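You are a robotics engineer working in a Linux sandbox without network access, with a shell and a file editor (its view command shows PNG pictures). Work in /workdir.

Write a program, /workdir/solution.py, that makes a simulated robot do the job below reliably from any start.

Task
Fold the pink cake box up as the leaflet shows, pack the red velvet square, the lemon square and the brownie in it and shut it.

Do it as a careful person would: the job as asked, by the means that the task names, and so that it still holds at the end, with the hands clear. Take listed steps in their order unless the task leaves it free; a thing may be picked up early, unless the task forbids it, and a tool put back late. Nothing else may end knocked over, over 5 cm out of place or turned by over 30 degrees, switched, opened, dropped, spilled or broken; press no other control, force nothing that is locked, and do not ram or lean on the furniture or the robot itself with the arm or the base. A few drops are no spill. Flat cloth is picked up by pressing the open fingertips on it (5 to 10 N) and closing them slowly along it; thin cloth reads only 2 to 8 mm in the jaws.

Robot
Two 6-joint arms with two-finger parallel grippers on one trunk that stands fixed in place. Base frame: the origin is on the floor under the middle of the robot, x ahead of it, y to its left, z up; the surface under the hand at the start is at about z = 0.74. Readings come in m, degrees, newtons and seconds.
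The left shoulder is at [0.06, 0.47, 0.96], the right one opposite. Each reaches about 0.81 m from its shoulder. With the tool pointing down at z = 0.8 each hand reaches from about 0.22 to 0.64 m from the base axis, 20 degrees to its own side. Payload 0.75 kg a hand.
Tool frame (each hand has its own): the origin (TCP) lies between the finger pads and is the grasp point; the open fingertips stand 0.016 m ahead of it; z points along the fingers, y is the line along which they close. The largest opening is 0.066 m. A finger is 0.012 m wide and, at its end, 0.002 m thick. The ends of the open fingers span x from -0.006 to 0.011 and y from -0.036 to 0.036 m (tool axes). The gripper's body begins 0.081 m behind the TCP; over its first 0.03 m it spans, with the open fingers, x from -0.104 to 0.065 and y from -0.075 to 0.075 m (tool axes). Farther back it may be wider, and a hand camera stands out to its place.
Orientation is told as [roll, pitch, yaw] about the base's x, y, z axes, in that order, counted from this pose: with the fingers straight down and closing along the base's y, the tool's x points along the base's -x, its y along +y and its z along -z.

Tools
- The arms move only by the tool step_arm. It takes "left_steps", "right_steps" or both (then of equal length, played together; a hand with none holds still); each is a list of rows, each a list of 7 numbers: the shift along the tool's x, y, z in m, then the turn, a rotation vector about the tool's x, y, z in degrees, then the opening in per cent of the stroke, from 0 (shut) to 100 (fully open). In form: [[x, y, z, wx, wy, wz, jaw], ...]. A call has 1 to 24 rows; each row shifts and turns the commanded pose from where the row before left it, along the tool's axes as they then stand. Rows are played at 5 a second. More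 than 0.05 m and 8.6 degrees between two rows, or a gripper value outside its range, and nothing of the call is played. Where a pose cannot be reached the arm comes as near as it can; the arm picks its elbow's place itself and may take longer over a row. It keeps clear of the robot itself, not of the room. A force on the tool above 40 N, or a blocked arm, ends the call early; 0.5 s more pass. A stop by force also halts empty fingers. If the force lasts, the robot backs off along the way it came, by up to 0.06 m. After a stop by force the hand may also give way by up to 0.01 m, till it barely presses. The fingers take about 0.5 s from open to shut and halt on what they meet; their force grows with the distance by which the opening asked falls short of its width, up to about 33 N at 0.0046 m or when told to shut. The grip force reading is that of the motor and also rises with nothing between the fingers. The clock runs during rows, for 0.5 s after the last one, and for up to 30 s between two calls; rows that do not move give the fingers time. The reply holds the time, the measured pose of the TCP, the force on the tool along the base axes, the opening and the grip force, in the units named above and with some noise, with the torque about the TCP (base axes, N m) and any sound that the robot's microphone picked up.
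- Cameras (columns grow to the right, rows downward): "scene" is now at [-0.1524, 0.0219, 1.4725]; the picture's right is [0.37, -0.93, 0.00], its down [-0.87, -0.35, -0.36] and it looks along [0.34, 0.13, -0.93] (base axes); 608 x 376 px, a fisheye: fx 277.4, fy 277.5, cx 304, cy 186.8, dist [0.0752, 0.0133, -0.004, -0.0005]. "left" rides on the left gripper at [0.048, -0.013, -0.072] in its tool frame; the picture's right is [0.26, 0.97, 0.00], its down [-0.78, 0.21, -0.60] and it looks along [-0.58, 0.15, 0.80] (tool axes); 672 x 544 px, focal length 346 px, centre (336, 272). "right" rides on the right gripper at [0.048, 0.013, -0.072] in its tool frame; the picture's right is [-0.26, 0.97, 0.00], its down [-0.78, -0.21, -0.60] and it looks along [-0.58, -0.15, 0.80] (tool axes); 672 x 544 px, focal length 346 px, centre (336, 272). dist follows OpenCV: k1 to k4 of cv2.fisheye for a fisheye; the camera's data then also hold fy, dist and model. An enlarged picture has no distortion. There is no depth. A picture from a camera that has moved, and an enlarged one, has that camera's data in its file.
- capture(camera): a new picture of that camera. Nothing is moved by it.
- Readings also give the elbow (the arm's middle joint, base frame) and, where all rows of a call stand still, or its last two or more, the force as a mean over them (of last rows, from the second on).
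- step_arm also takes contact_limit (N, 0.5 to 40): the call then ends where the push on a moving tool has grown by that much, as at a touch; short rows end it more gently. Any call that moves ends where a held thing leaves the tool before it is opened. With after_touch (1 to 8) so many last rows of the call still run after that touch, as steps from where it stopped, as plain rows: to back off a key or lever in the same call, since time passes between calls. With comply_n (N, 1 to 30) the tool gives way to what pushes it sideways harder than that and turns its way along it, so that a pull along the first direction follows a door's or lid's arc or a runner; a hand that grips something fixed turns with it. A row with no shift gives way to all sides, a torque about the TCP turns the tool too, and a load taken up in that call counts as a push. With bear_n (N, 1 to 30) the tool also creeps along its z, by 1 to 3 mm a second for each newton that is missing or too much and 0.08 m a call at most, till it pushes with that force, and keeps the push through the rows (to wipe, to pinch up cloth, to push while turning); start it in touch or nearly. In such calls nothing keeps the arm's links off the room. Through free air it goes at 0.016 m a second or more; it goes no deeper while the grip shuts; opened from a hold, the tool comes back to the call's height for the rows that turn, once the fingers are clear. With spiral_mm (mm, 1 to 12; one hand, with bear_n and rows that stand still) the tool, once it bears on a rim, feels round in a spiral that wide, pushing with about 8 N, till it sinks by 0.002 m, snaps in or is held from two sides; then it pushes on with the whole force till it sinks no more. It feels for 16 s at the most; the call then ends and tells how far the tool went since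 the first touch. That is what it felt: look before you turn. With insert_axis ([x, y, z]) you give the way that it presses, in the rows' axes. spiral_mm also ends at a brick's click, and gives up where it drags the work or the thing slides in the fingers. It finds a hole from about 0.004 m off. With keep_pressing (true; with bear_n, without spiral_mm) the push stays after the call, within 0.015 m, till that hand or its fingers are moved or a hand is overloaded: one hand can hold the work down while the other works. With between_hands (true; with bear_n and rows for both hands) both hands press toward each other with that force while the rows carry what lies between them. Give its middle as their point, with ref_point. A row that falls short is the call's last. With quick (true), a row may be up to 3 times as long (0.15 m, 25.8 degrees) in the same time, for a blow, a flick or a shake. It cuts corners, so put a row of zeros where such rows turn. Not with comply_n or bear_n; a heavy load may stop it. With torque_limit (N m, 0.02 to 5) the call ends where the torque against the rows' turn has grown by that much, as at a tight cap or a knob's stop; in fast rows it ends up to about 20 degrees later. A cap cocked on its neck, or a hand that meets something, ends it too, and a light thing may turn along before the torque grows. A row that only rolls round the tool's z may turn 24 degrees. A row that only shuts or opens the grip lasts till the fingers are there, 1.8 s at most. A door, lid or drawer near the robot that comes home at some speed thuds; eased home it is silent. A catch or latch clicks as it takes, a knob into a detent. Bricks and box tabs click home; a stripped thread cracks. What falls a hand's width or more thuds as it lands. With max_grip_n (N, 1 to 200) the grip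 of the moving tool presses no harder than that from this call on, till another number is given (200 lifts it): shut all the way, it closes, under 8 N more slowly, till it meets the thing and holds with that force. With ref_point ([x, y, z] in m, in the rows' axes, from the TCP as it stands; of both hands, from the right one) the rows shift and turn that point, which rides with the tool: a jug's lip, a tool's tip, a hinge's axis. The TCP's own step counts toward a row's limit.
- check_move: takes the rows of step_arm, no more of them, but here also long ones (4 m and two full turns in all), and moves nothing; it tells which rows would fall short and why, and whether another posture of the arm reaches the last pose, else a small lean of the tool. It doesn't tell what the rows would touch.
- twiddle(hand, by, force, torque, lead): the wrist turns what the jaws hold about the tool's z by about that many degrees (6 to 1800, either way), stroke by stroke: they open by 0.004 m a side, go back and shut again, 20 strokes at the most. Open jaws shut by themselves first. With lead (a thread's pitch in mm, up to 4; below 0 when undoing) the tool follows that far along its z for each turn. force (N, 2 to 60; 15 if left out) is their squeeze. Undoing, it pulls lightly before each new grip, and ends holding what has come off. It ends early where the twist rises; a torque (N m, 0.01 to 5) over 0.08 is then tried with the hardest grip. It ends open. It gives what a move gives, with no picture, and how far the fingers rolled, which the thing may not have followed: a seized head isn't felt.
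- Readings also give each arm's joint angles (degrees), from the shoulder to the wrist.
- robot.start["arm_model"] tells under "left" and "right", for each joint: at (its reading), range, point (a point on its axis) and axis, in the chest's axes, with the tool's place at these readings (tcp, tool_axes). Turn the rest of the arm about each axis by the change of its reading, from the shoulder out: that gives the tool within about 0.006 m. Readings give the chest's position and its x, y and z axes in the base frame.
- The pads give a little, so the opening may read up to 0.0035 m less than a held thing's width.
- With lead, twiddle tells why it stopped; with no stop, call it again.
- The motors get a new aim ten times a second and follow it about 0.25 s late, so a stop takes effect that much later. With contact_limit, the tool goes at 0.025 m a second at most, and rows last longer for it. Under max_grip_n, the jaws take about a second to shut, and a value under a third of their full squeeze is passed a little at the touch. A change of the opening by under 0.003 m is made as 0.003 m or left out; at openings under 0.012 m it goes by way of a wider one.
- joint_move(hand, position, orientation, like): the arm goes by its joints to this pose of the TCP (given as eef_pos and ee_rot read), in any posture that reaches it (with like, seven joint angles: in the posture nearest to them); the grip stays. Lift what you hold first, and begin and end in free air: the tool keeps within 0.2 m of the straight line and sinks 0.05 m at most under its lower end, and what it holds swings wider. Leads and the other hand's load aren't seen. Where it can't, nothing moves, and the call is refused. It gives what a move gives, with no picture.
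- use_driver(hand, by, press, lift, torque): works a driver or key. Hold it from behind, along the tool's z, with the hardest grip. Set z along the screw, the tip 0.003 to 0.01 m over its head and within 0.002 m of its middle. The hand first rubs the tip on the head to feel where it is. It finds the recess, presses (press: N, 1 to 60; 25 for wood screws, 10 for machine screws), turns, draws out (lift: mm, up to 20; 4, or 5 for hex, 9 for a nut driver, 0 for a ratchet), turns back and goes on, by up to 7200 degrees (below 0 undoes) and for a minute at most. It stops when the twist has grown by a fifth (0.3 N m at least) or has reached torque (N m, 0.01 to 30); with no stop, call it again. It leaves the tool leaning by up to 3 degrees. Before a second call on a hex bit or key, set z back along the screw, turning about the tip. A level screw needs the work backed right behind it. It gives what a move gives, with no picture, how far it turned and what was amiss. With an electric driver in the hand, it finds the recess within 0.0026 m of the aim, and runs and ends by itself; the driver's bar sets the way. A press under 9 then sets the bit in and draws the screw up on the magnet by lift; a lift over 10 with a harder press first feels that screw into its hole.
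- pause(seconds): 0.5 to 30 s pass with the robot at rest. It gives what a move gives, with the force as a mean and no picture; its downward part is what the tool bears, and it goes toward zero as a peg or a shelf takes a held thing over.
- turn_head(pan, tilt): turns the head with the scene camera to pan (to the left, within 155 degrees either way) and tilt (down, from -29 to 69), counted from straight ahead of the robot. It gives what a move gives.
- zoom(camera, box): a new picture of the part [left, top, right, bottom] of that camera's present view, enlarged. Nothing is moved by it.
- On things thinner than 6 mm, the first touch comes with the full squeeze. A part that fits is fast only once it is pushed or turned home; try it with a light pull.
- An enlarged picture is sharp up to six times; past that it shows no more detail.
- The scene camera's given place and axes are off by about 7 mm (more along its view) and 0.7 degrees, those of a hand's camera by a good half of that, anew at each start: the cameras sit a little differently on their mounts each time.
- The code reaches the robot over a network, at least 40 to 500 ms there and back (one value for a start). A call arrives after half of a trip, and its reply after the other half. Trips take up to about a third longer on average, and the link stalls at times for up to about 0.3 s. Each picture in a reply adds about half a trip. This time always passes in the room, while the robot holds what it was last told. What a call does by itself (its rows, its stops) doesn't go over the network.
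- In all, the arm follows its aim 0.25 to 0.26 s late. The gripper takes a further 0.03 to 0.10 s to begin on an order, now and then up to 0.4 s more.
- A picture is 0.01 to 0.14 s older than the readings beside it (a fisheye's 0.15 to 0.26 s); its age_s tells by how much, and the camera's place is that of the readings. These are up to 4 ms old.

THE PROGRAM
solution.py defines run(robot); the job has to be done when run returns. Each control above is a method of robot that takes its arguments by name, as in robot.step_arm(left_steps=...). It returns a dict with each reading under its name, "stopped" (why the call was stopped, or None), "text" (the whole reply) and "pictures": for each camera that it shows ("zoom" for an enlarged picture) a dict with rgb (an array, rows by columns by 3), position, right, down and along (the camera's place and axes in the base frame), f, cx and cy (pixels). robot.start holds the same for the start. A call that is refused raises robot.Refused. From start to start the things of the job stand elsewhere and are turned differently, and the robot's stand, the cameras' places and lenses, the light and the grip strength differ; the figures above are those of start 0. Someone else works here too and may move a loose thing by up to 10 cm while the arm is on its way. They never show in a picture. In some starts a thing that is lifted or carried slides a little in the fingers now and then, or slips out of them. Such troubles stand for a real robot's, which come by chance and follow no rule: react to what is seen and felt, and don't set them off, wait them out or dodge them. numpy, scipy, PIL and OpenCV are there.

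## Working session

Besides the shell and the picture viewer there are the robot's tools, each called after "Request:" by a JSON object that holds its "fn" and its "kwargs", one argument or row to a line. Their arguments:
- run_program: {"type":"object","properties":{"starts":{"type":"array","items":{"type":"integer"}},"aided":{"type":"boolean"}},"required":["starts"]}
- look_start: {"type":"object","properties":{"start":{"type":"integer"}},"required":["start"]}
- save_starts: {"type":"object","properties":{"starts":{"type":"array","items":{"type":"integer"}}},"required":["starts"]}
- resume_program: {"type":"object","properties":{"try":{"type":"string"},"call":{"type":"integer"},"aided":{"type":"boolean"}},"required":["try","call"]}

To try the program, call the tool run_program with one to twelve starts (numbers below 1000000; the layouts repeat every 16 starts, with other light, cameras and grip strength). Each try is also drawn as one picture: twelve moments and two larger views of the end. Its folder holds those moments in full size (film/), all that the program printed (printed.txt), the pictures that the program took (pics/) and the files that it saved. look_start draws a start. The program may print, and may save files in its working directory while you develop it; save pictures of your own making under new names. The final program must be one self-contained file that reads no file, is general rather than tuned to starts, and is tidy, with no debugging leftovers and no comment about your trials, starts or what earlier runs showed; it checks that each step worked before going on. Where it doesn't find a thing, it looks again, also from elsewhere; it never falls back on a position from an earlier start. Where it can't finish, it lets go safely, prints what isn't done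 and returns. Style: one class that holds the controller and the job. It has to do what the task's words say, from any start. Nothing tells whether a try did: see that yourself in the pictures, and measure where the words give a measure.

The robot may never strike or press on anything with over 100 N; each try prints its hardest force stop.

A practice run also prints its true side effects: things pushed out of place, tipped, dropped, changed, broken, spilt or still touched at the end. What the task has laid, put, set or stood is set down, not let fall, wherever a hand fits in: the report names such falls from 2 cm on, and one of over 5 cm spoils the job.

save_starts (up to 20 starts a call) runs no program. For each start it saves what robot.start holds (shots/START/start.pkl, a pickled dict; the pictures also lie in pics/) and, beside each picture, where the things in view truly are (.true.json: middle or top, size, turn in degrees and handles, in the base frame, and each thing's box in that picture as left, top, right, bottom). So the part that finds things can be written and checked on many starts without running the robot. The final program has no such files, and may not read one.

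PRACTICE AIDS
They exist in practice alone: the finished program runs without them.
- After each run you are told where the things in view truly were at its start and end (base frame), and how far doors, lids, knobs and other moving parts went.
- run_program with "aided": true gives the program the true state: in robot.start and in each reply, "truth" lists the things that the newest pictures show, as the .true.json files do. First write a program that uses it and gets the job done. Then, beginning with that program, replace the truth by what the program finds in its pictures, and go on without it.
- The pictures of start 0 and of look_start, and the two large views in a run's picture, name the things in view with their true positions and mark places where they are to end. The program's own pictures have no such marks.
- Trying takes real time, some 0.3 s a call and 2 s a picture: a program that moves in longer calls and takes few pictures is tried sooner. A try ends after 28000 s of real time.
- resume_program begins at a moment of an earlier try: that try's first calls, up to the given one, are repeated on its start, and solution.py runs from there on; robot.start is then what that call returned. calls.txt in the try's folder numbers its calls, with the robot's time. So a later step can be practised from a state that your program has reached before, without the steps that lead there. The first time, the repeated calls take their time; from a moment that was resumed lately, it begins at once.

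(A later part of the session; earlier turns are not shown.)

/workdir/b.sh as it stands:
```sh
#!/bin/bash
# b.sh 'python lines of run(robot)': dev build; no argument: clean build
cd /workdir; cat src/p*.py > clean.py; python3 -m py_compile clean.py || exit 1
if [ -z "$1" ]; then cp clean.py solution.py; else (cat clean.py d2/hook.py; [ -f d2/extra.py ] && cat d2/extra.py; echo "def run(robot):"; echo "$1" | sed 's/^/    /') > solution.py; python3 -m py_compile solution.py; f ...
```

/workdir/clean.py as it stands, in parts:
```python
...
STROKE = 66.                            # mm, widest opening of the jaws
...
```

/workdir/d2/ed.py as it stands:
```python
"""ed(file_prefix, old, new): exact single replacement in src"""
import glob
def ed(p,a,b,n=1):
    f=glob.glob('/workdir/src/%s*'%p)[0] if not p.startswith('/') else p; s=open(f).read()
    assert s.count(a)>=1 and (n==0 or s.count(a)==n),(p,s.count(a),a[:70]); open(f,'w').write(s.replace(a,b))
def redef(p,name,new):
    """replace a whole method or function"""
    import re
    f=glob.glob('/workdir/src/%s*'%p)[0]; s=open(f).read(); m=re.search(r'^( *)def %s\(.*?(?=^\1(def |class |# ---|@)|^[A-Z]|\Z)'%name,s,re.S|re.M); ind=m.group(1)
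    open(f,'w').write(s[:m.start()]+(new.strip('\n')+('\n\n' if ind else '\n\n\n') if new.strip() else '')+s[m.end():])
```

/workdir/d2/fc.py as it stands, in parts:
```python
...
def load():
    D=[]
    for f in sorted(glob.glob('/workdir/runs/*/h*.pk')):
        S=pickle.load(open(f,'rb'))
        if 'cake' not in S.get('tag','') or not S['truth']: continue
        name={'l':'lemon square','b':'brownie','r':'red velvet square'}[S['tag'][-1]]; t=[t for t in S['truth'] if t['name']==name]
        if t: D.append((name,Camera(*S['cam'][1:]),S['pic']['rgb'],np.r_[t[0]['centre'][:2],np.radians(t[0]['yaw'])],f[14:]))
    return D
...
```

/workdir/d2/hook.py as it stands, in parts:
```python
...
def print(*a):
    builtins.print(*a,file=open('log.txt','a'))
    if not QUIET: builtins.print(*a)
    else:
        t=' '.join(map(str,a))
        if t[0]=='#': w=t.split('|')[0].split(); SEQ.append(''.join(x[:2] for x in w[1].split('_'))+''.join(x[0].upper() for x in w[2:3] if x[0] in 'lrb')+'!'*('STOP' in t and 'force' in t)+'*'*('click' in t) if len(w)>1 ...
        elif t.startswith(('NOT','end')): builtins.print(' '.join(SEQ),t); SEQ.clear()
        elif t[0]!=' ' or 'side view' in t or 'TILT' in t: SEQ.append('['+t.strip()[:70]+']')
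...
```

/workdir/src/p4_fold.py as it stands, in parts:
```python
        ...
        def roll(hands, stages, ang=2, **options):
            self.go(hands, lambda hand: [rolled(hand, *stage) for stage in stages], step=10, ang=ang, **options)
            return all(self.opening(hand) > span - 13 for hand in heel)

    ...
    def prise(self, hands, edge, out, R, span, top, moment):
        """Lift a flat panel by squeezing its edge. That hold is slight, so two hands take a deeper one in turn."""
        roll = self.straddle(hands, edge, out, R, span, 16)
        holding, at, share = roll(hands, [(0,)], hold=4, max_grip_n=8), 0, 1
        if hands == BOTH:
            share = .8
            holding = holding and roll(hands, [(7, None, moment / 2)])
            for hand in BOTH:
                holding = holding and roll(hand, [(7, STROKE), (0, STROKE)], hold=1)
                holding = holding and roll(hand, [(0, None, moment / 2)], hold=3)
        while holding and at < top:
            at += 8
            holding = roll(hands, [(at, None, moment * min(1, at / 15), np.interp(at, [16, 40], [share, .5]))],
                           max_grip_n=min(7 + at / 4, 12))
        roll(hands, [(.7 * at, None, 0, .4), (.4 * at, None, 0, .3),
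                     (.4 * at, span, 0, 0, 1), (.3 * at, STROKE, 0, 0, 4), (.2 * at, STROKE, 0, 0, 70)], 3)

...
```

```bash
cd /workdir; cat src/p2_arm.py; cat src/p6_job.py
```

```text
def touching(p, R, toward, jaw=0., force=ZERO):
    """The waypoint that puts at p that corner of the fingertips which is foremost along `toward`."""
    corner = np.clip(8 * R.T @ unit(toward), -1, 1) * [4.9, 2.2 + jaw / 2, 0]
    return Way(np.asarray(p, float) - R @ corner, R, jaw, np.asarray(force, float))


def drawn_back(way, distance):
    """The same waypoint, unloaded and that far back along the fingers."""
    return Way(way.p - way.R[:, 2] * distance, way.R, way.jaw)


class CakeBoxJob:
    """The controller of both arms, their eyes and the job itself."""

    def __init__(self, robot):
        self.robot = robot
        self.reply = robot.start
        self.clicked = dict.fromkeys(BOTH, False)
        self.pressed = dict.fromkeys(BOTH, 0)
        self.box = WORK_PLACE.copy()
        self.angle = dict.fromkeys(HINGES, 0.)
        self.expected = {}
        self.locked = set()
        self.settled = {'lid'}
        self.parked = set()
        self.cakes = {}
        self.carrying = False
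        self.head = SimpleNamespace(fisheye=None, error=np.zeros(6), backdrop=None)
        self.arm = {}
        chest = np.array(robot.start['chest position'])
        for hand in BOTH:
            model = robot.start['arm_model'][hand]
            arm = self.arm[hand] = SimpleNamespace(
                q0=np.radians(model['at'])[JOINTS], limits=np.radians(model['range'])[JOINTS],
                points=np.array(model['point'])[JOINTS] + chest,
                axes=np.array([unit(model['axis'][i]) for i in JOINTS]),
                tcp=np.array(model['tcp']) + chest, tool=nearest_rotation(np.array(model['tool_axes']).T),
                errors=np.zeros(len(ARM_SPREAD)), lead={1: FRICTION, -1: -FRICTION}, camera=None, jaw=STROKE)
            arm.limits[4, 0] = 0        # the wrist never flips over
            self.take_over(hand)

    # ------------------------------------------------------------------ kinematics

    def nominal(self, hand, q):
        """The TCP, the tool axes and the joints' points and axes as the robot itself reckons them."""
        arm = self.arm[hand]
        R, t = np.eye(3), ZERO
        points, axes = np.empty((2, 6, 3))
        for i in range(6):
            points[i], axes[i] = R @ arm.points[i] + t, R @ arm.axes[i]
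            R = R @ expm(arm.axes[i] * (q[i] - arm.q0[i]))
            t = points[i] - R @ arm.points[i]
        return R @ arm.tcp + t, R @ arm.tool, points, axes

    def levers(self, hand, q):
        """The lever that the arm's weight has about each joint."""
        p, R, points, axes = self.nominal(hand, q)
        reach = np.array([points[4]] * 3 + [p - .09 * R[:, 2]] * 3) - points
        return axes[:, 0] * reach[:, 1] - axes[:, 1] * reach[:, 0]

    def actual(self, hand, q, errors=None):
        """Like nominal, but for the fingertips and with the arm's measured errors."""
        e = self.arm[hand].errors if errors is None else errors
        p, R, points, axes = self.nominal(hand, q + e[:6] + np.r_[0, e[12:16], 0] * self.levers(hand, q))
        return p + R @ (e[6:9] + TIP) + e[9:12], R, points, axes

    def sag(self, hand, q):
        """How far each joint hangs off its command."""
        return -SAG * self.levers(hand, q)

    def inverse(self, hand, p, R, q):
        """The joints near q that put the fingertips at p, R, and the miss, in which a degree is half a mm."""
        low, high = self.arm[hand].limits.T
        for _ in range(40):
            t, Q, points, axes = self.actual(hand, q)
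            miss = np.r_[p - t, .2 * logm(R @ Q.T)]
            if np.linalg.norm(miss) < 3e-5:
                break
            J = np.vstack([np.cross(axes, t - points).T, .2 * axes.T])
            dq = np.linalg.solve(J.T @ J + 2e-5 * np.eye(6), J.T @ miss)
            q = np.clip(q + dq * min(1, .3 / np.abs(dq).max()), low + .04, high - .04)
        return q, np.linalg.norm(np.r_[miss[:3], miss[3:] / 7])

    def posture(self, hand, p, R):
        """The joints for a pose, with the forearm twisted least."""
        found = [self.inverse(hand, p, R, np.r_[np.radians([45, 10, 85, 0, 60]), roll]) for roll in (-2, 0, 2)]
        q, miss = min(found, key=lambda f: f[1] + 1e-4 * abs(f[0][3]))
        if miss > .003:
            raise Trouble('a pose is out of reach')
        return q

    def joints(self, hand):
        """The joint readings, sharpened by the finer reading of the tool's pose."""
        q = np.radians(self.reply[hand + '_joint angles'])[JOINTS]
        p, R, points, axes = self.nominal(hand, q)
        J = np.vstack([5 * np.cross(axes, p - points).T, axes.T])
        miss = np.r_[5 * (self.reply[hand + '_eef_pos'] - p), logm(from_rpy(self.reply[hand + '_ee_rot']) @ R.T)]
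        return q + np.linalg.solve(J.T @ J + np.eye(6), J.T @ miss)

    def box_frame(self, box=None):
        x, y, heading = self.box if box is None else box
        return np.array([x, y, TABLE]), expm(UP * heading)

    def to_base(self, hand, way, box=None):
        origin, axes = self.box_frame(box)
        mirror = np.diag([1., SIDE[hand], 1.])
        axes = axes @ mirror
        return Way(origin + axes @ way.p / 1000, axes @ way.R @ mirror, way.jaw,
                   axes @ way.force, axes @ way.moment * SIDE[hand])

    def to_box(self, hand, q):
        origin, axes = self.box_frame()
        mirror = np.diag([1., SIDE[hand], 1.])
        p, R = self.actual(hand, q)[:2]
        return Way(mirror @ axes.T @ (p - origin) * 1000, mirror @ axes.T @ R @ mirror, self.arm[hand].jaw)

    def aim(self, hand):
        """The waypoint at which the hand was last told to be, without its load."""
        return self.to_box(hand, self.arm[hand].q)

    def reached(self, hand):
        """The waypoint at which the hand really is."""
        return self.to_box(hand, self.joints(hand))

    def miss(self, hand):
        return np.linalg.norm(self.reached(hand).p - self.aim(hand).p)

    def opening(self, hand):
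        return self.reply[hand + '_opening'] * 1000

    # ------------------------------------------------------------------ motion

    def take_over(self, hand):
        """Start afresh from where the arm stands."""
        arm = self.arm[hand]
        arm.q = self.joints(hand)
        arm.command = self.nominal(hand, arm.q + (arm.lead[1] + arm.lead[-1]) / 2 - self.sag(hand, arm.q))[:2]
        arm.load, arm.sense = np.zeros((2, 6))

    def anchor(self, hand):
        """Make the robot's commanded pose the very one on record here."""
        arm = self.arm[hand]
        p, R = arm.command
        self.reply = self.robot.joint_move(hand=hand, position=p.tolist(), orientation=to_rpy(R).tolist(),
                                           like=np.degrees(np.insert(arm.q, 2, 0)).tolist())

    def start_afresh(self):
        for hand in BOTH:
            self.take_over(hand)
        for hand in BOTH:
            self.anchor(hand)

    def rows(self, hand, path):
        """Rows for step_arm that lead by the joints' sag, their friction and the wanted load."""
        arm = self.arm[hand]
        rows = []
        for q, jaw, load in path:
            arm.sense = np.where(np.abs(q - arm.q) > np.radians(.03), np.sign(q - arm.q), arm.sense)
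            arm.q, arm.jaw, arm.load = q, jaw, load
            tip, _, points, axes = self.actual(hand, q)
            push = (np.cross(axes, tip - points) @ load[:3] + axes @ load[3:]) / STIFFNESS
            lead = (arm.lead[1] * (1 + arm.sense) + arm.lead[-1] * (1 - arm.sense)) / 2
            p, R = self.nominal(hand, q + push + lead - self.sag(hand, q))[:2]
            at, C = arm.command
            shift, spin = C.T @ (p - at), logm(C.T @ R)
            share = 1 / max(1, np.linalg.norm(shift) / .0495, np.linalg.norm(spin) / .149)
            row = np.round(np.r_[shift * share, np.degrees(spin * share), np.clip(jaw / STROKE, 0, 1) * 100], 5)
            arm.command = (at + C @ row[:3], C @ expm(np.radians(row[3:6])))
            rows.append(row.tolist())
        return rows

    def play(self, paths, hold=0, **options):
        """Play joint paths together. A stop is Trouble, but after a lost grip on the card the paths go on."""
        count = max(map(len, paths.values())) + hold
        paths = {hand: path + path[-1:] * (count - len(path)) for hand, path in paths.items()}
        done = 0
        while done < count:
            rows = {hand + '_steps': self.rows(hand, path[done:done + 24]) for hand, path in paths.items()}
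            self.reply = self.robot.step_arm(**rows, **options)
            if 'click' in (self.reply.get('heard') or ''):
                self.clicked.update(dict.fromkeys(paths, True))
            why = self.reply['stopped']
            row = re.search(r'row (\d+)', why or '')
            done = min(done + (max(int(row[1]), 1) if row else 24), count)
            if why:
                for hand, path in paths.items():
                    self.arm[hand].jaw = path[done - 1][1]
                self.start_afresh()
                if self.carrying or 'left the tool' not in why:
                    raise Trouble('the arm was stopped: ' + why)

    def line(self, hand, goals, step, ang, start=None):
        """A joint path along straight lines through waypoints in the base frame."""
        arm = self.arm[hand]
        q, jaw, load = start or (arm.q, arm.jaw, arm.load)
        p, R = self.actual(hand, q)[:2]
        path = []
        for goal in goals:
            spin, end = logm(R.T @ goal.R), np.r_[goal.force, goal.moment]
            count = int(max(np.linalg.norm(goal.p - p) * 1000 / step, np.degrees(np.linalg.norm(spin)) / ang,
                            np.linalg.norm(goal.force - load[:3]) / 4) - .01) + 1
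            for k in np.arange(1, count + 1) / count:
                q, miss = self.inverse(hand, p + (goal.p - p) * k, R @ expm(spin * k), q)
                if miss > .003:
                    raise Trouble('a path is out of reach')
                path.append((q, jaw + (goal.jaw - jaw) * k, load + (end - load) * k))
            p, R, jaw, load = goal.p, goal.R, goal.jaw, end
        return path

    @staticmethod
    def each(hands, plan):
        """Pairs of a hand and its plan; the plan is the same for all, or a function of the hand."""
        return [(hand, plan(hand) if callable(plan) else plan) for hand in BOTH if hand in hands]

    def go(self, hands, ways, step=25, ang=5, hold=0, **options):
        """Move along straight lines, by at most step mm and ang degrees a row, then hold for some rows."""
        self.play({hand: self.line(hand, [self.to_base(hand, way) for way in plan], step, ang)
                   for hand, plan in self.each(hands, ways)}, hold, **options)

    def fly(self, hands, way, height, box=None):
        """Rise to that height, cross over while the hand turns by its joints, and come down on the waypoint."""
        paths = {}
        for hand, plan in self.each(hands, way):
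            arm = self.arm[hand]
            arm.lead = {1: FRICTION, -1: -FRICTION}
            goal = self.to_base(hand, plan, box)
            here, R = self.actual(hand, arm.q)[:2]
            start, end = (np.r_[p[:2], max(p[2], TABLE + height / 1000)] for p in (here, goal.p))
            path = self.line(hand, [Way(start, R, arm.jaw)], 40, 8)
            q0, q1 = path[-1][0], self.posture(hand, end, goal.R)
            turns = np.abs(q1 - q0)
            count = int(max(turns.max() / .11, turns[3:].sum() / .16, np.linalg.norm(end - start) / .035, 2)) + 1
            for k in np.arange(1, count + 1) / count:
                q = q0 + (q1 - q0) * k
                q = self.inverse(hand, start + (end - start) * k, self.actual(hand, q)[1], q)[0]
                path.append((q, goal.jaw, np.zeros(6)))
            paths[hand] = path + self.line(hand, [goal], 30, 8, path[-1])
        self.play(paths, 1)
        if max(map(self.miss, paths)) > 25:
            self.start_afresh()
            raise Trouble('a hand did not get to its place')

    def settle(self, hands, within=1.2, rounds=4):
        """In free air, correct each joint's lead until the fingertips stand within so many mm of their aim."""
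        for _ in range(rounds):
            paths = {}
            for hand, arm in self.each(hands, self.arm.get):
                if self.miss(hand) < within:
                    continue
                lag = arm.q - self.joints(hand)
                off = np.abs(lag) > np.radians([.04, .04, .06, .12, .12, .3])
                for sense in (1, -1):
                    arm.lead[sense] = arm.lead[sense] + .8 * np.clip(lag, -.01, .01) * (arm.sense == sense) * off
                arm.sense = np.where(off, np.sign(lag), arm.sense)
                paths[hand] = [(arm.q, arm.jaw, arm.load)]
            if not paths:
                return
            self.play(paths, 1)

    def set_jaws(self, hands, jaw, hold, **options):
        """Take the load off where the hands stand, and open or shut them."""
        self.go(hands, lambda hand: [self.aim(hand)._replace(jaw=jaw)], hold=hold, **options)

    def let_go(self, hands, jaw, distance):
        self.set_jaws(hands, jaw, 2)
        self.go(hands, lambda hand: [drawn_back(self.aim(hand), distance)])

    def rise(self, hands, height):
        self.go(hands, lambda hand: [self.aim(hand)._replace(p=self.aim(hand).p + UP * height)], step=10)

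    def rest(self, hands=BOTH):
        """Take the hands to the sides, out of the head camera's way."""
        self.fly(hands, lambda hand: Way(np.array([-40., 370, 160]), leaning(0, 5, x=-U), self.arm[hand].jaw),
                 100, WORK_PLACE)

    def get_clear(self):
        """Free the hands that are at work from whatever they hold or touch, and take them to rest."""
        for _ in range(4):
            hands = [hand for hand in BOTH if abs(self.aim(hand).p[1]) < 330 or self.aim(hand).p[2] < 100]
            try:
                if hands:
                    self.set_jaws(hands, 53 if len(self.locked) == 2 else STROKE, 6)
                    self.go(hands, lambda hand: [drawn_back(self.aim(hand), 50)], step=10)
                return self.rest()
            except (Trouble, self.robot.Refused) as trouble:
                print('On the way out:', trouble)
        raise Trouble('the hands are not free')

    # ------------------------------------------------------------------ the job

    def attempt(self, action, *arguments):
        """Do one action, get free if it goes wrong, and look at the result."""
        try:
            action(*arguments)
            self.rest()
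        except (Trouble, self.robot.Refused) as trouble:
            print(f'{action.__name__}: {trouble}')
            self.get_clear()
        self.look()

    def make_room(self):
        """Set aside the cakes that lie where the walls are to be folded."""
        for _ in range(8):
            self.find_cakes()
            name = self.cake_in_the_way()
            if not name:
                return
            self.attempt(self.park_cake, name)
        raise Trouble('the cakes are in the way of the folding')

    def ensure(self, goal, next_action, tries):
        """Do what next_action() names, until it names nothing more."""
        for _ in range(tries):
            if len(self.locked) < 2:
                self.make_room()
            action = next_action()
            if not action:
                return
            self.attempt(*action)
        if next_action():
            raise Trouble(goal)

    def strayed(self, distance, degrees):
        gap = self.box - WORK_PLACE
        return np.hypot(*gap[:2]) * 1000 > distance or abs(np.degrees(gap[2])) > degrees

    def get_bearings(self):
        for hand in BOTH:
            self.anchor(hand)
        self.rest()
        self.reply = self.robot.turn_head(pan=0, tilt=50)
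        self.head.fisheye = self.robot.capture(camera='scene')['pictures']['scene']
        for _ in range(3):
            if not self.find_blank():
                continue
            surveyed = self.survey()
            self.rest()
            if surveyed:
                view = self.box_view()
                self.align_head_camera(view)
                if self.track(view)[1] < .02:
                    return
            self.head.error, self.head.backdrop = np.zeros(6), None
        raise Trouble('the flat box was not found')

    def next_for_front(self):
        if self.angle['front'] < 55:
            if self.strayed(15, 5):
                return self.slide_blank,
            return (self.prise_front,) if self.angle['front'] < 15 else (self.squeeze_front,)

    def next_for_back(self):
        if self.angle['back'] < 60:
            if self.angle['back'] < 20 and self.strayed(13, 4):
                return self.slide_blank,
            return (self.prise_wing,) if self.angle['right wing'] < 11 else (self.roll_back,)

    def next_for_ears(self):
        for hand in BOTH:
            if min(self.angle[hand + ' front ear'], self.angle[hand + ' back ear']) < EAR_IN:
                return (self.slide_blank,) if self.strayed(20, 6) else (self.fold_ears, hand)

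    def next_for_sides(self):
        for hand in ('right', 'left'):
            if self.angle[hand + ' outer'] > 80 and (self.clicked[hand] or self.pressed[hand] > 1):
                self.locked.add(hand)
            else:
                self.locked.discard(hand)
                if self.angle[hand + ' outer'] > 80:
                    return self.seat_tab, hand
                if not self.locked and self.strayed(20, 6):
                    return self.slide_blank,
                if self.angle[hand + ' outer'] > 18:
                    return self.roll_side, hand
                return (self.prise_side, hand) if self.side_edge(hand)[2] < 6 else (self.lift_side, hand)

    def next_for_lid_parts(self):
        if self.strayed(12, 4):
            return self.shift_box,
        if self.angle['front'] < 85:
            return self.stand_front,
        if self.angle['flap'] < 45:
            return self.fold_flap,
        if min(self.angle['left wing'], self.angle['right wing']) < 40:
            return self.fold_wings,

    def next_for_packing(self):
        self.find_cakes()
        places = {name: self.in_box(self.cakes[name]) for name in CAKES}
        astray = [name for name, (u, v, twist) in places.items()
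                  if abs(u - 4) > 12 or abs(v - 60 * CAKES[name].slot) > 22 or abs(twist) > 25]
        for name in astray[:1] or CAKES:
            u, v, _ = np.abs(places[name])
            if u < 44 and 54 < v < 100:
                if v > 68:
                    raise Trouble(f'the {name} lies against a side wall')
                return self.gather_cake, name
        if astray:
            if not CAKES[astray[0]].slot and np.ptp(self.outer_cakes()) < 104:
                return self.spread_cakes,
            return self.pack_cake, astray[0]

    def next_for_shutting(self):
        if self.angle['lid'] > 15:
            tucked_in = self.angle['lid'] > 70 or self.angle['lid'] + self.angle['flap'] > 150
            return None if tucked_in else (self.reopen_lid,)
        if self.strayed(16, 5):
            return (self.shift_box,) if self.angle['back'] < 80 else (self.stand_back,)
        for hand in BOTH:
            if self.angle[hand + ' wing'] < 92:
                return self.square_wing, hand
        return (self.stand_back,) if self.angle['back'] < 80 else (self.shut_lid,)

    def raise_front(self):
        self.ensure('the front wall is not up', self.next_for_front, 12)

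    def raise_back(self):
        self.ensure('the back wall is not up', self.next_for_back, 12)

    def turn_ears_in(self):
        self.ensure('the ears are not folded in', self.next_for_ears, 7)

    def lock_sides(self):
        self.ensure('the side walls are not locked', self.next_for_sides, 18)
        for hand in BOTH:
            for part, angle in LOCKED_SIDE.items():
                self.angle[f'{hand} {part}'] = angle
                self.settled.add(f'{hand} {part}')

    def fold_lid_parts(self):
        self.ensure('the tuck flap and the wings are not folded', self.next_for_lid_parts, 10)

    def pack_cakes(self):
        self.ensure('the cakes are not packed', self.next_for_packing, 16)

    def shut(self):
        for _ in range(3):
            self.ensure('the lid is not shut', self.next_for_shutting, 12)
            if self.angle['lid'] > LID_SHUT:
                self.attempt(self.press_walls)
            self.attempt(self.press_lid)
            if self.angle['lid'] > LID_SHUT:
                return
        raise Trouble('the lid does not stay shut')

    def steps(self):
        return [self.get_bearings, self.raise_front, self.raise_back, self.turn_ears_in, self.lock_sides,
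                self.fold_lid_parts, self.pack_cakes, self.shut]

    def run(self):
        try:
            for step in self.steps():
                step()
        except (Trouble, self.robot.Refused) as trouble:
            print('Not done:', trouble)


def run(robot):
    CakeBoxJob(robot).run()
```

```bash
cd /workdir; ls runs | tail -12; cat d2/hook.py; for s in 109 43; do echo == $s; grep -n -i -m3 "force" runs/149_start$s/log.txt | head; done
```

```text
146_start112
146_start113
146_start114
146_start115
147_start111
148_start111
149_start101
149_start106
149_start109
149_start111
149_start114
149_start43

# ======================================================================= dev hook
import pickle, time, glob, os
np.set_printoptions(precision=1,suppress=True,linewidth=200)
MOCK=False; LAG=[]
def short(n):
    w=n.replace('pink cake box','').split()
    if not w: return 'base'
    if w[0] in BOTH: return w[0]+' '+{'front':'front ear','back':'back ear','lid':'wing','outer':'outer','wall':'top','inner':'inner'}[w[1]]
    return {'tuck':'flap'}.get(w[0],w[0])
def abbr(n): return n.replace('left ','L').replace('right ','R').replace('front ear','fe').replace('back ear','be').replace('outer','o').replace('inner','i').replace('top','t').replace('wing','w').replace('front','F').replace('back','B').replace('flap','fl')
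def parts(truth): return {short(t['name']):t for t in truth or [] if t['name'].startswith('pink') and 'inside' not in t['name']}
def true_angles(T):
    A={n:t['now'] for n,t in T.items() if 'now' in t}
    if 'base' not in T: return A
    y=np.radians(T['base']['yaw']+90)
    def el(k,sg):
        X=[np.array(T[g+k]['axis'])*m*sg for g,m in(('left ',1),('right ',-1)) if g+k in T]
        if X: x=np.mean(X,0); return (np.degrees(np.arctan2(x[2],sg*(x[0]*np.cos(y)+x[1]*np.sin(y))))+60)%360-60
    for n,a in(('back',el('back ear',1)),('front',el('front ear',-1))):
        if n not in A and a is not None: A[n]=a
    a=el('wing',1)
    if 'lid' not in A and a is not None and 'back' in A: A['lid']=a-A['back']
    return A
def true_box(T):
    A=panel_poses(true_angles(T)); M=[[0,0]]; X=[T['base']['centre'][:2]]
    for n,t in T.items():
        par=PANELS[n].parent
        if 'pivot' in t and (par=='base' or n.endswith('ear')):
            p=PANELS[n].pivot.copy()
            if n.endswith('ear'): p[0]=73.25*np.sign(PANELS[n].shape[0][0])
            M.append((A[par][0]@p+A[par][1])[:2]/1000); X.append(t['pivot'][:2])
    M=np.array(M)@[1,1j]; X=np.array(X)@[1,1j]; a=np.angle(((X-X.mean())*(M-M.mean()).conj()).sum()) if len(M)>2 else np.radians(T['base']['yaw']+90); c=X.mean()-M.mean()*np.exp(1j*a)
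    return np.array([c.real,c.imag,a])
class Spy:
    def __init__(c,r,n=0): c.r=r; c.n=n; c.start=r.start; c.Refused=r.Refused; c.truth=r.start.get('truth'); c.log=[]; c.note=''
    def __getattr__(c,k):
        def f(**kw):
            c.n+=1; r=getattr(c.r,k)(**kw)
            if r.get('pictures'): c.truth=r.get('truth'); c.pic=list(r['pictures'].values())[0]
            if r.get('heard'): c.note+=' <%s>'%r['heard'][:20]
            if r.get('stopped'): c.note+=' STOP#%d(%s)'%(c.n,'lost' if 'left the tool' in r['stopped'] else 'force '+r['stopped'][:90])
            if k=='step_arm': c.log.append((c.n,{x:r[x] for x in r if x.endswith(('force','opening','eef_pos'))}))
            return r
        return f
class Dev(CakeBoxJob):
    off=None; prev={}; tag=''; shown=False; tries=0
    def play(s,paths,hold=0,**kw):
        super().play(paths,hold,**kw)
        if MOCK or s.reply['stopped']: return
        for h in paths:
            a=s.arm[h]; q=a.q+(a.lead[1]*(1+a.sense)+a.lead[-1]*(1-a.sense))/2-s.sag(h,a.q); fr=sys._getframe(1).f_code.co_name
            if not a.load.any() and (fr in('fly','settle','survey')): LAG.append((h,fr,q,s.joints(h),a.q,a.sense.copy(),s.nominal(h,s.joints(h)),s.reply[h+'_ft_force']))
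    def keep(s,name,**kw): pickle.dump(dict(pic=s.robot.pic,truth=s.robot.truth,**kw),open('%s%03d.pk'%(name,s.robot.n),'wb'))
    def state(s): return {k:v for k,v in vars(s).items() if k not in('robot','reply') and not callable(v)}
    def mark(s):
        if not MOCK: pickle.dump(plain(dict(s.state(),calls=s.robot.n)),open('s%03d.pkl'%s.robot.n,'wb'))
    def track(s,view):
        t=time.process_time(); before=plain(dict(box=s.box,angle=s.angle,expected=s.expected,head=s.head,locked=s.locked,settled=s.settled)); x,m=super().track(view); s.keep('v',before=before,tag=s.tag)
        A=dict(zip(HINGES,x[3:])); T=parts(s.robot.truth); TA=true_angles(T); pose='%d,%d,%.0f'%(*((x[:2]-WORK_PLACE[:2])*1e3).round(),np.degrees(x[2]))
        if 'base' in T:
            d=x[:3]-true_box(T)
            if s.off is None: s.off=d; pose+=' off%s'%(d*[1e3,1e3,57.3])
            e=(d-s.off)*[1e3,1e3,57.3]
            if np.abs(e*[1,1,3]).max()>2: pose+=' ERR%s'%e
            if T['base']['tilt']>1: pose+=' TILT%d'%T['base']['tilt']
        show=[n for n in HINGES if n in s.expected and abs(A[n]-s.angle[n])>2 or abs(TA.get(n,A[n])-s.prev.get(n,0))>5]
        print('#%d'%s.robot.n,s.tag+s.robot.note,'|',' '.join('%s%d'%(abbr(n),round(A[n]))+('' if n not in TA and not T else '?' if n not in TA else '(%d)'%round(TA[n]) if abs(TA[n]-A[n])>3 else '') for n in show),'|',pose,'m%.0f'%(m*1e3) if m>.004 else '')
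        if 'cake' in s.tag and 'base' in T:
            b=true_box(T); out=[]
            for t in s.robot.truth:
                if t['name'] in CAKES and (t['name'][0]==s.tag[-1] or s.tag[0] in 'sg' or t['name'][0]=='r'==s.tag[-1]):
                    z=(complex(*t['centre'][:2])-complex(*b[:2]))*np.exp(-1j*b[2])*1e3; mine=s.cakes.get(t['name']); keep=s.box; s.box=x[:3]
                    out.append('%s %d,%d,%d'%(t['name'][:3],round(z.real),round(z.imag),(t['yaw']-np.degrees(b[2])+45)%90-45)+(' TILT%d'%t['tilt'] if t['tilt']>2 else '')+(' (%.0f,%.0f,%.0f)'%s.in_box(mine) if mine is not None else ' (?)')); s.box=keep
            print('    ',' | '.join(out))
        s.prev=dict(s.prev,**{n:TA.get(n,A[n]) for n in show}); s.robot.note=''; return x,m
    def spot_cakes(s,cam,rgb):
        super().spot_cakes(cam,rgb)
        if sys._getframe(1).f_code.co_name!='view_with_cakes': s.keep('c',cam=plain(cam))
    def hand_view(s,hand):
        v=super().hand_view(hand)
        if sys._getframe(1).f_code.co_name in('pick_cake','side_view'): s.keep('h',cam=plain(s.hand_camera(v)),tag=s.tag)
        return v
    def measure_lid(s,view):
        super().measure_lid(view); print('     side view: lid %.0f flap %.0f'%(s.angle['lid'],s.angle['flap']),'(%s)'%true_angles(parts(s.robot.truth)).get('lid'))
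    def attempt(s,action,*a):
        s.tag=action.__name__+''.join(' '+str(x)[0] for x in a); s.tries+=1
        if s.tries>getattr(s,'limit',99): raise Trouble('dev limit')
        super().attempt(action,*a); s.mark()
    def peek(s,tag='',at=(0,0,40),half=64):
        if MOCK: return
        o,R=s.box_frame(); s.head_view(o+R@np.array(at)/1000,half); T=parts(s.robot.truth); TA=true_angles(T); P=getattr(s,'pk',s.prev)
        s.pk=dict(P,**{n:a for n,a in TA.items() if abs(a-P.get(n,0))>1.5}); pose=''
        if 'base' in T: pose='d%d,%d,%d t%d'%(*((true_box(T)+s.off-s.box)*[1e3,1e3,57.3]).round(),T['base']['tilt'])
        print('  ',tag,s.robot.note,'|',*['%s%d'%(abbr(n),round(a)) for n,a in TA.items() if abs(a-P.get(n,0))>1.5],'|',pose,*[h[0]+'%d,%d,%d'%tuple((s.to_box(h,s.joints(h)).p-s.aim(h).p).round())+' F%d,%d,%d'%tuple(s.reply[h+'_ft_force'])+' o%.0f'%s.opening(h) for h in BOTH if s.aim(h).p[1]<330]); s.robot.note=''
    def watch(s,name,pieces=1,**view):
        """peek after every go() of that primitive"""
        f=getattr(s,name); plain_go=s.go
        def go(hands,ways,*a,**kw):
            n=1 if callable(ways) or len(ways)<5 else min(pieces,len(ways))
            for k in range(n):
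                plain_go(hands,ways if n==1 else ways[len(ways)*k//n:len(ways)*(k+1)//n],*a,**kw); s.peek('L%d.%d'%(sys._getframe(1).f_lineno,k),**view)
        def g(*a):
            s.go=go
            try: return f(*a)
            finally: del s.go
        g.__name__=name; setattr(s,name,g)
import sys,builtins
SEQ=[]; QUIET=False
def print(*a):
    builtins.print(*a,file=open('log.txt','a'))
    if not QUIET: builtins.print(*a)
    else:
        t=' '.join(map(str,a))
        if t[0]=='#': w=t.split('|')[0].split(); SEQ.append(''.join(x[:2] for x in w[1].split('_'))+''.join(x[0].upper() for x in w[2:3] if x[0] in 'lrb')+'!'*('STOP' in t and 'force' in t)+'*'*('click' in t) if len(w)>1 else 'b')
        elif t.startswith(('NOT','end')): builtins.print(' '.join(SEQ),t); SEQ.clear()
        elif t[0]!=' ' or 'side view' in t or 'TILT' in t: SEQ.append('['+t.strip()[:70]+']')
def plain(x):
    if isinstance(x,Camera): return ('CAM',*x)
    if isinstance(x,SimpleNamespace): return SimpleNamespace(**plain(vars(x)))
    if isinstance(x,dict): return {k:plain(v) for k,v in x.items()}
    if type(x) in(tuple,list): return type(x)(plain(v) for v in x)
    return x
def unplain(x):
    if type(x)==tuple and len(x)==5 and isinstance(x[0],str) and x[0]=='CAM': return Camera(*x[1:])
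    if isinstance(x,SimpleNamespace): return SimpleNamespace(**unplain(vars(x)))
    if isinstance(x,dict): return {k:unplain(v) for k,v in x.items()}
    if type(x) in(tuple,list): return type(x)(unplain(v) for v in x)
    return x
def begin(robot,resume=None):
    s=Dev(Spy(robot))
    if type(resume)==list:
        def when(r):
            d,n=r.split('/'); return [float(l.split()[1]) for l in open('/workdir/runs/%s/calls.txt'%d) if l.split()[0]==str(int(n))][0]
        resume=min(resume,key=lambda r:abs(when(r)-robot.start['time']))
    if resume:
        run_,n=resume.split('/'); S=unplain(pickle.load(open(glob.glob('/workdir/runs/%s/s%03d.pkl'%(run_+'_*'*('_' not in run_),int(n)))[0],'rb'))); s.robot.n=S.pop('calls'); S.pop('limit',0); vars(s).update(S); s.tries=0
    if resume and 'settled' not in S:
        for h in BOTH: s.arm[h].limits[4,0]=0
        if s.angle['lid']<20: s.angle['back']+=.45*s.angle['lid']; s.angle['lid']=0
        if len(s.locked)==2: s.lock_sides()
    return s
def play(s,first=None,last=None):
    steps=s.steps(); names=[f.__name__ for f in steps]; t=time.time()
    try:
        for f in steps[names.index(first) if first else 0:names.index(last)+1 if last else None]: f(); s.mark()
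    except Trouble as e: print('NOT DONE:',e,s.robot.note)
    finally: print('end #%d sim %ds real %ds cpu %ds'%(s.robot.n,s.reply['time'],time.time()-t,time.process_time())); pickle.dump(s.robot.log,open('log.pk','wb')); pickle.dump(LAG,open('lag.pk','wb'))
== 109
9:prise_front: the arm was stopped: stopped in row 3 (left hand): the force on the tool passed its limit at 40 N (the readings are from after the stop); the commanded pose is now the measured one
10:#130 prise_front STOP#124(force stopped in row 3 (left hand): the force on the tool passed its limit at 40 N (the readings) |  | 2,4,-4 
== 43
9:prise_front: the arm was stopped: stopped in row 2 (left hand): the force on the tool passed its limit at 40 N (the readings are from after the stop); the commanded pose is now the measured one
10:#135 prise_front STOP#129(force stopped in row 2 (left hand): the force on the tool passed its limit at 40 N (the readings) |  | 4,-1,1 
```

```bash
cd /workdir; cat > /tmp/fl.py <<'E'
import pickle,sys,numpy as np,re
for d in sys.argv[1:]:
    L=pickle.load(open('runs/%s/log.pk'%d,'rb'))
    txt=open('runs/%s/log.txt'%d).read()
    ends=[int(m) for m in re.findall(r'#(\d+) prise_front',txt)]
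    prev=[int(m) for m in re.findall(r'^#(\d+) ',txt,re.M)]
    for e in ends[:1]:
        b=max(p for p in prev if p<e)
        print(d,b,e)
        for n,r in L:
            if b<n<=e and (np.linalg.norm(r['left_ft_force'])>12 or np.linalg.norm(r['right_ft_force'])>12):
                print('  ',n,*['%s F%3d,%3d,%3d |%2d| o%2d g%2d z%.0f'%(h[0],*r[h+'_ft_force'],np.linalg.norm(r[h+'_ft_force']),r[h+'_opening']*1e3,r[h+'_grip_force'],r[h+'_eef_pos'][2]*1e3-740) for h in('left','right')])
E
python3 /tmp/fl.py 149_start109 149_start43 149_start101
```

```text
149_start109 114 130
   119 l F -2,  3, -7 | 8| o62 g 0 z29 r F  5,  9, -6 |12| o63 g 0 z28
   120 l F -8, 10,  3 |13| o62 g 0 z24 r F -7, -7,  3 |10| o63 g 0 z20
   121 l F -9,  1, 16 |18| o62 g 0 z20 r F -2,  4, 19 |19| o63 g 0 z17
   122 l F-12,  2, 20 |24| o56 g 6 z20 r F -5,  0, 17 |17| o62 g 5 z17
   123 l F-16,  3, 21 |27| o56 g 5 z23 r F -7,  0, 17 |18| o62 g 5 z20
   128 l F  8,-10, -7 |15| o66 g 0 z71 r F  6,  8, -7 |12| o66 g 0 z68
   129 l F 12, -2, -2 |12| o66 g 0 z179 r F  3,  1, -6 | 7| o66 g 0 z178
149_start43 119 135
   121 l F -7,  9,  4 |12| o63 g 0 z26 r F  1,  3,  3 | 5| o62 g 0 z28
   122 l F  0, -1, -8 | 8| o63 g 0 z27 r F  7,  9, -6 |13| o62 g 0 z28
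   123 l F -1, -1, -8 | 8| o63 g 0 z28 r F  7,  8, -9 |15| o62 g 0 z28
   125 l F -9,  8,  5 |13| o63 g 0 z20 r F -7, -8,  4 |12| o62 g 0 z22
   126 l F -7,  0, 18 |19| o63 g 0 z18 r F -2,  3, 17 |17| o62 g 0 z21
   127 l F -8,  0, 22 |23| o56 g 6 z18 r F  3, 14,  5 |15| o56 g 7 z20
   128 l F-13,  0, 18 |23| o56 g 5 z20 r F-13, -2, 19 |23| o56 g 7 z25
   133 l F  8,-10, -7 |15| o65 g 0 z64 r F  8,  9, -6 |14| o65 g 0 z71
149_start101 114 136
   116 l F -5,  8,  4 |10| o63 g 0 z30 r F -6, -9,  4 |12| o63 g 0 z28
   117 l F -5,  6,  5 |10| o63 g 0 z30 r F -6, -9,  4 |12| o63 g 0 z28
   119 l F -6,  6,  4 | 9| o63 g 0 z30 r F  6, 11, -6 |14| o63 g 0 z29
   120 l F -7,  6,  5 |11| o63 g 0 z22 r F -8, -8,  3 |12| o63 g 0 z22
   121 l F -5, -1, 19 |20| o63 g 0 z20 r F -1,  4, 17 |18| o63 g 0 z20
   122 l F -7,  0, 16 |18| o61 g 6 z20 r F -9, -4, 20 |22| o62 g 6 z20
   123 l F-12,  3, 20 |24| o56 g 7 z24 r F -8,  0, 17 |19| o61 g 5 z24
   124 l F  9,-12,  5 |16| o65 g 0 z20 r F -9, -1, 19 |22| o61 g 5 z25
   125 l F  7,-11,  6 |15| o61 g 5 z20 r F -8, -1, 20 |22| o61 g 5 z25
   126 l F  6, -9,  6 |13| o60 g 8 z20 r F  7, 14,  3 |16| o65 g 0 z20
   127 l F  3, -9,  8 |12| o59 g 5 z20 r F  6, 12,  4 |14| o62 g 6 z20
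   128 l F-15, 12, 22 |29| o58 g 7 z25 r F-11, -8, 21 |25| o61 g 7 z25
   129 l F-14, 11, 21 |28| o57 g 8 z28 r F-12, -5, 18 |23| o60 g 8 z30
   130 l F-16, 10, 19 |28| o56 g10 z31 r F-12, -6, 20 |24| o54 g10 z34
   131 l F-16, 10, 18 |26| o55 g10 z33 r F-16, -8, 18 |26| o54 g11 z38
   132 l F-14,  7, 14 |21| o55 g11 z35 r F-16, -8, 18 |25| o53 g 9 z40
   133 l F-15,  8, 16 |23| o55 g10 z36 r F-17, -8, 18 |26| o53 g 9 z43
   134 l F  9, -9, -6 |14| o63 g 0 z96 r F  8,  9, -6 |14| o65 g 0 z100
   135 l F 11, -4, -1 |12| o63 g 0 z179 r F 11,  4, -1 |12| o65 g 0 z180
```

```bash
cd /workdir; cat > /tmp/e.py <<'E'
exec(open('d2/ed.py').read())
ed('p4',"""                holding = holding and roll(hand, [(7, STROKE), (0, STROKE)], hold=1)
""","""                holding = holding and roll(hand, [(7, None, 0, .45), (6, STROKE, 0, .45), (0, STROKE, 0, .45),
                                                  (0, STROKE)], hold=1)
""")
E
python3 /tmp/e.py; ./b.sh "global QUIET; QUIET=True; s=begin(robot); play(s,None,'raise_front')"; python3 d2/mock.py 0 0 0 prise_front 2>&1 | tail -3
```

```text
rows 240
```

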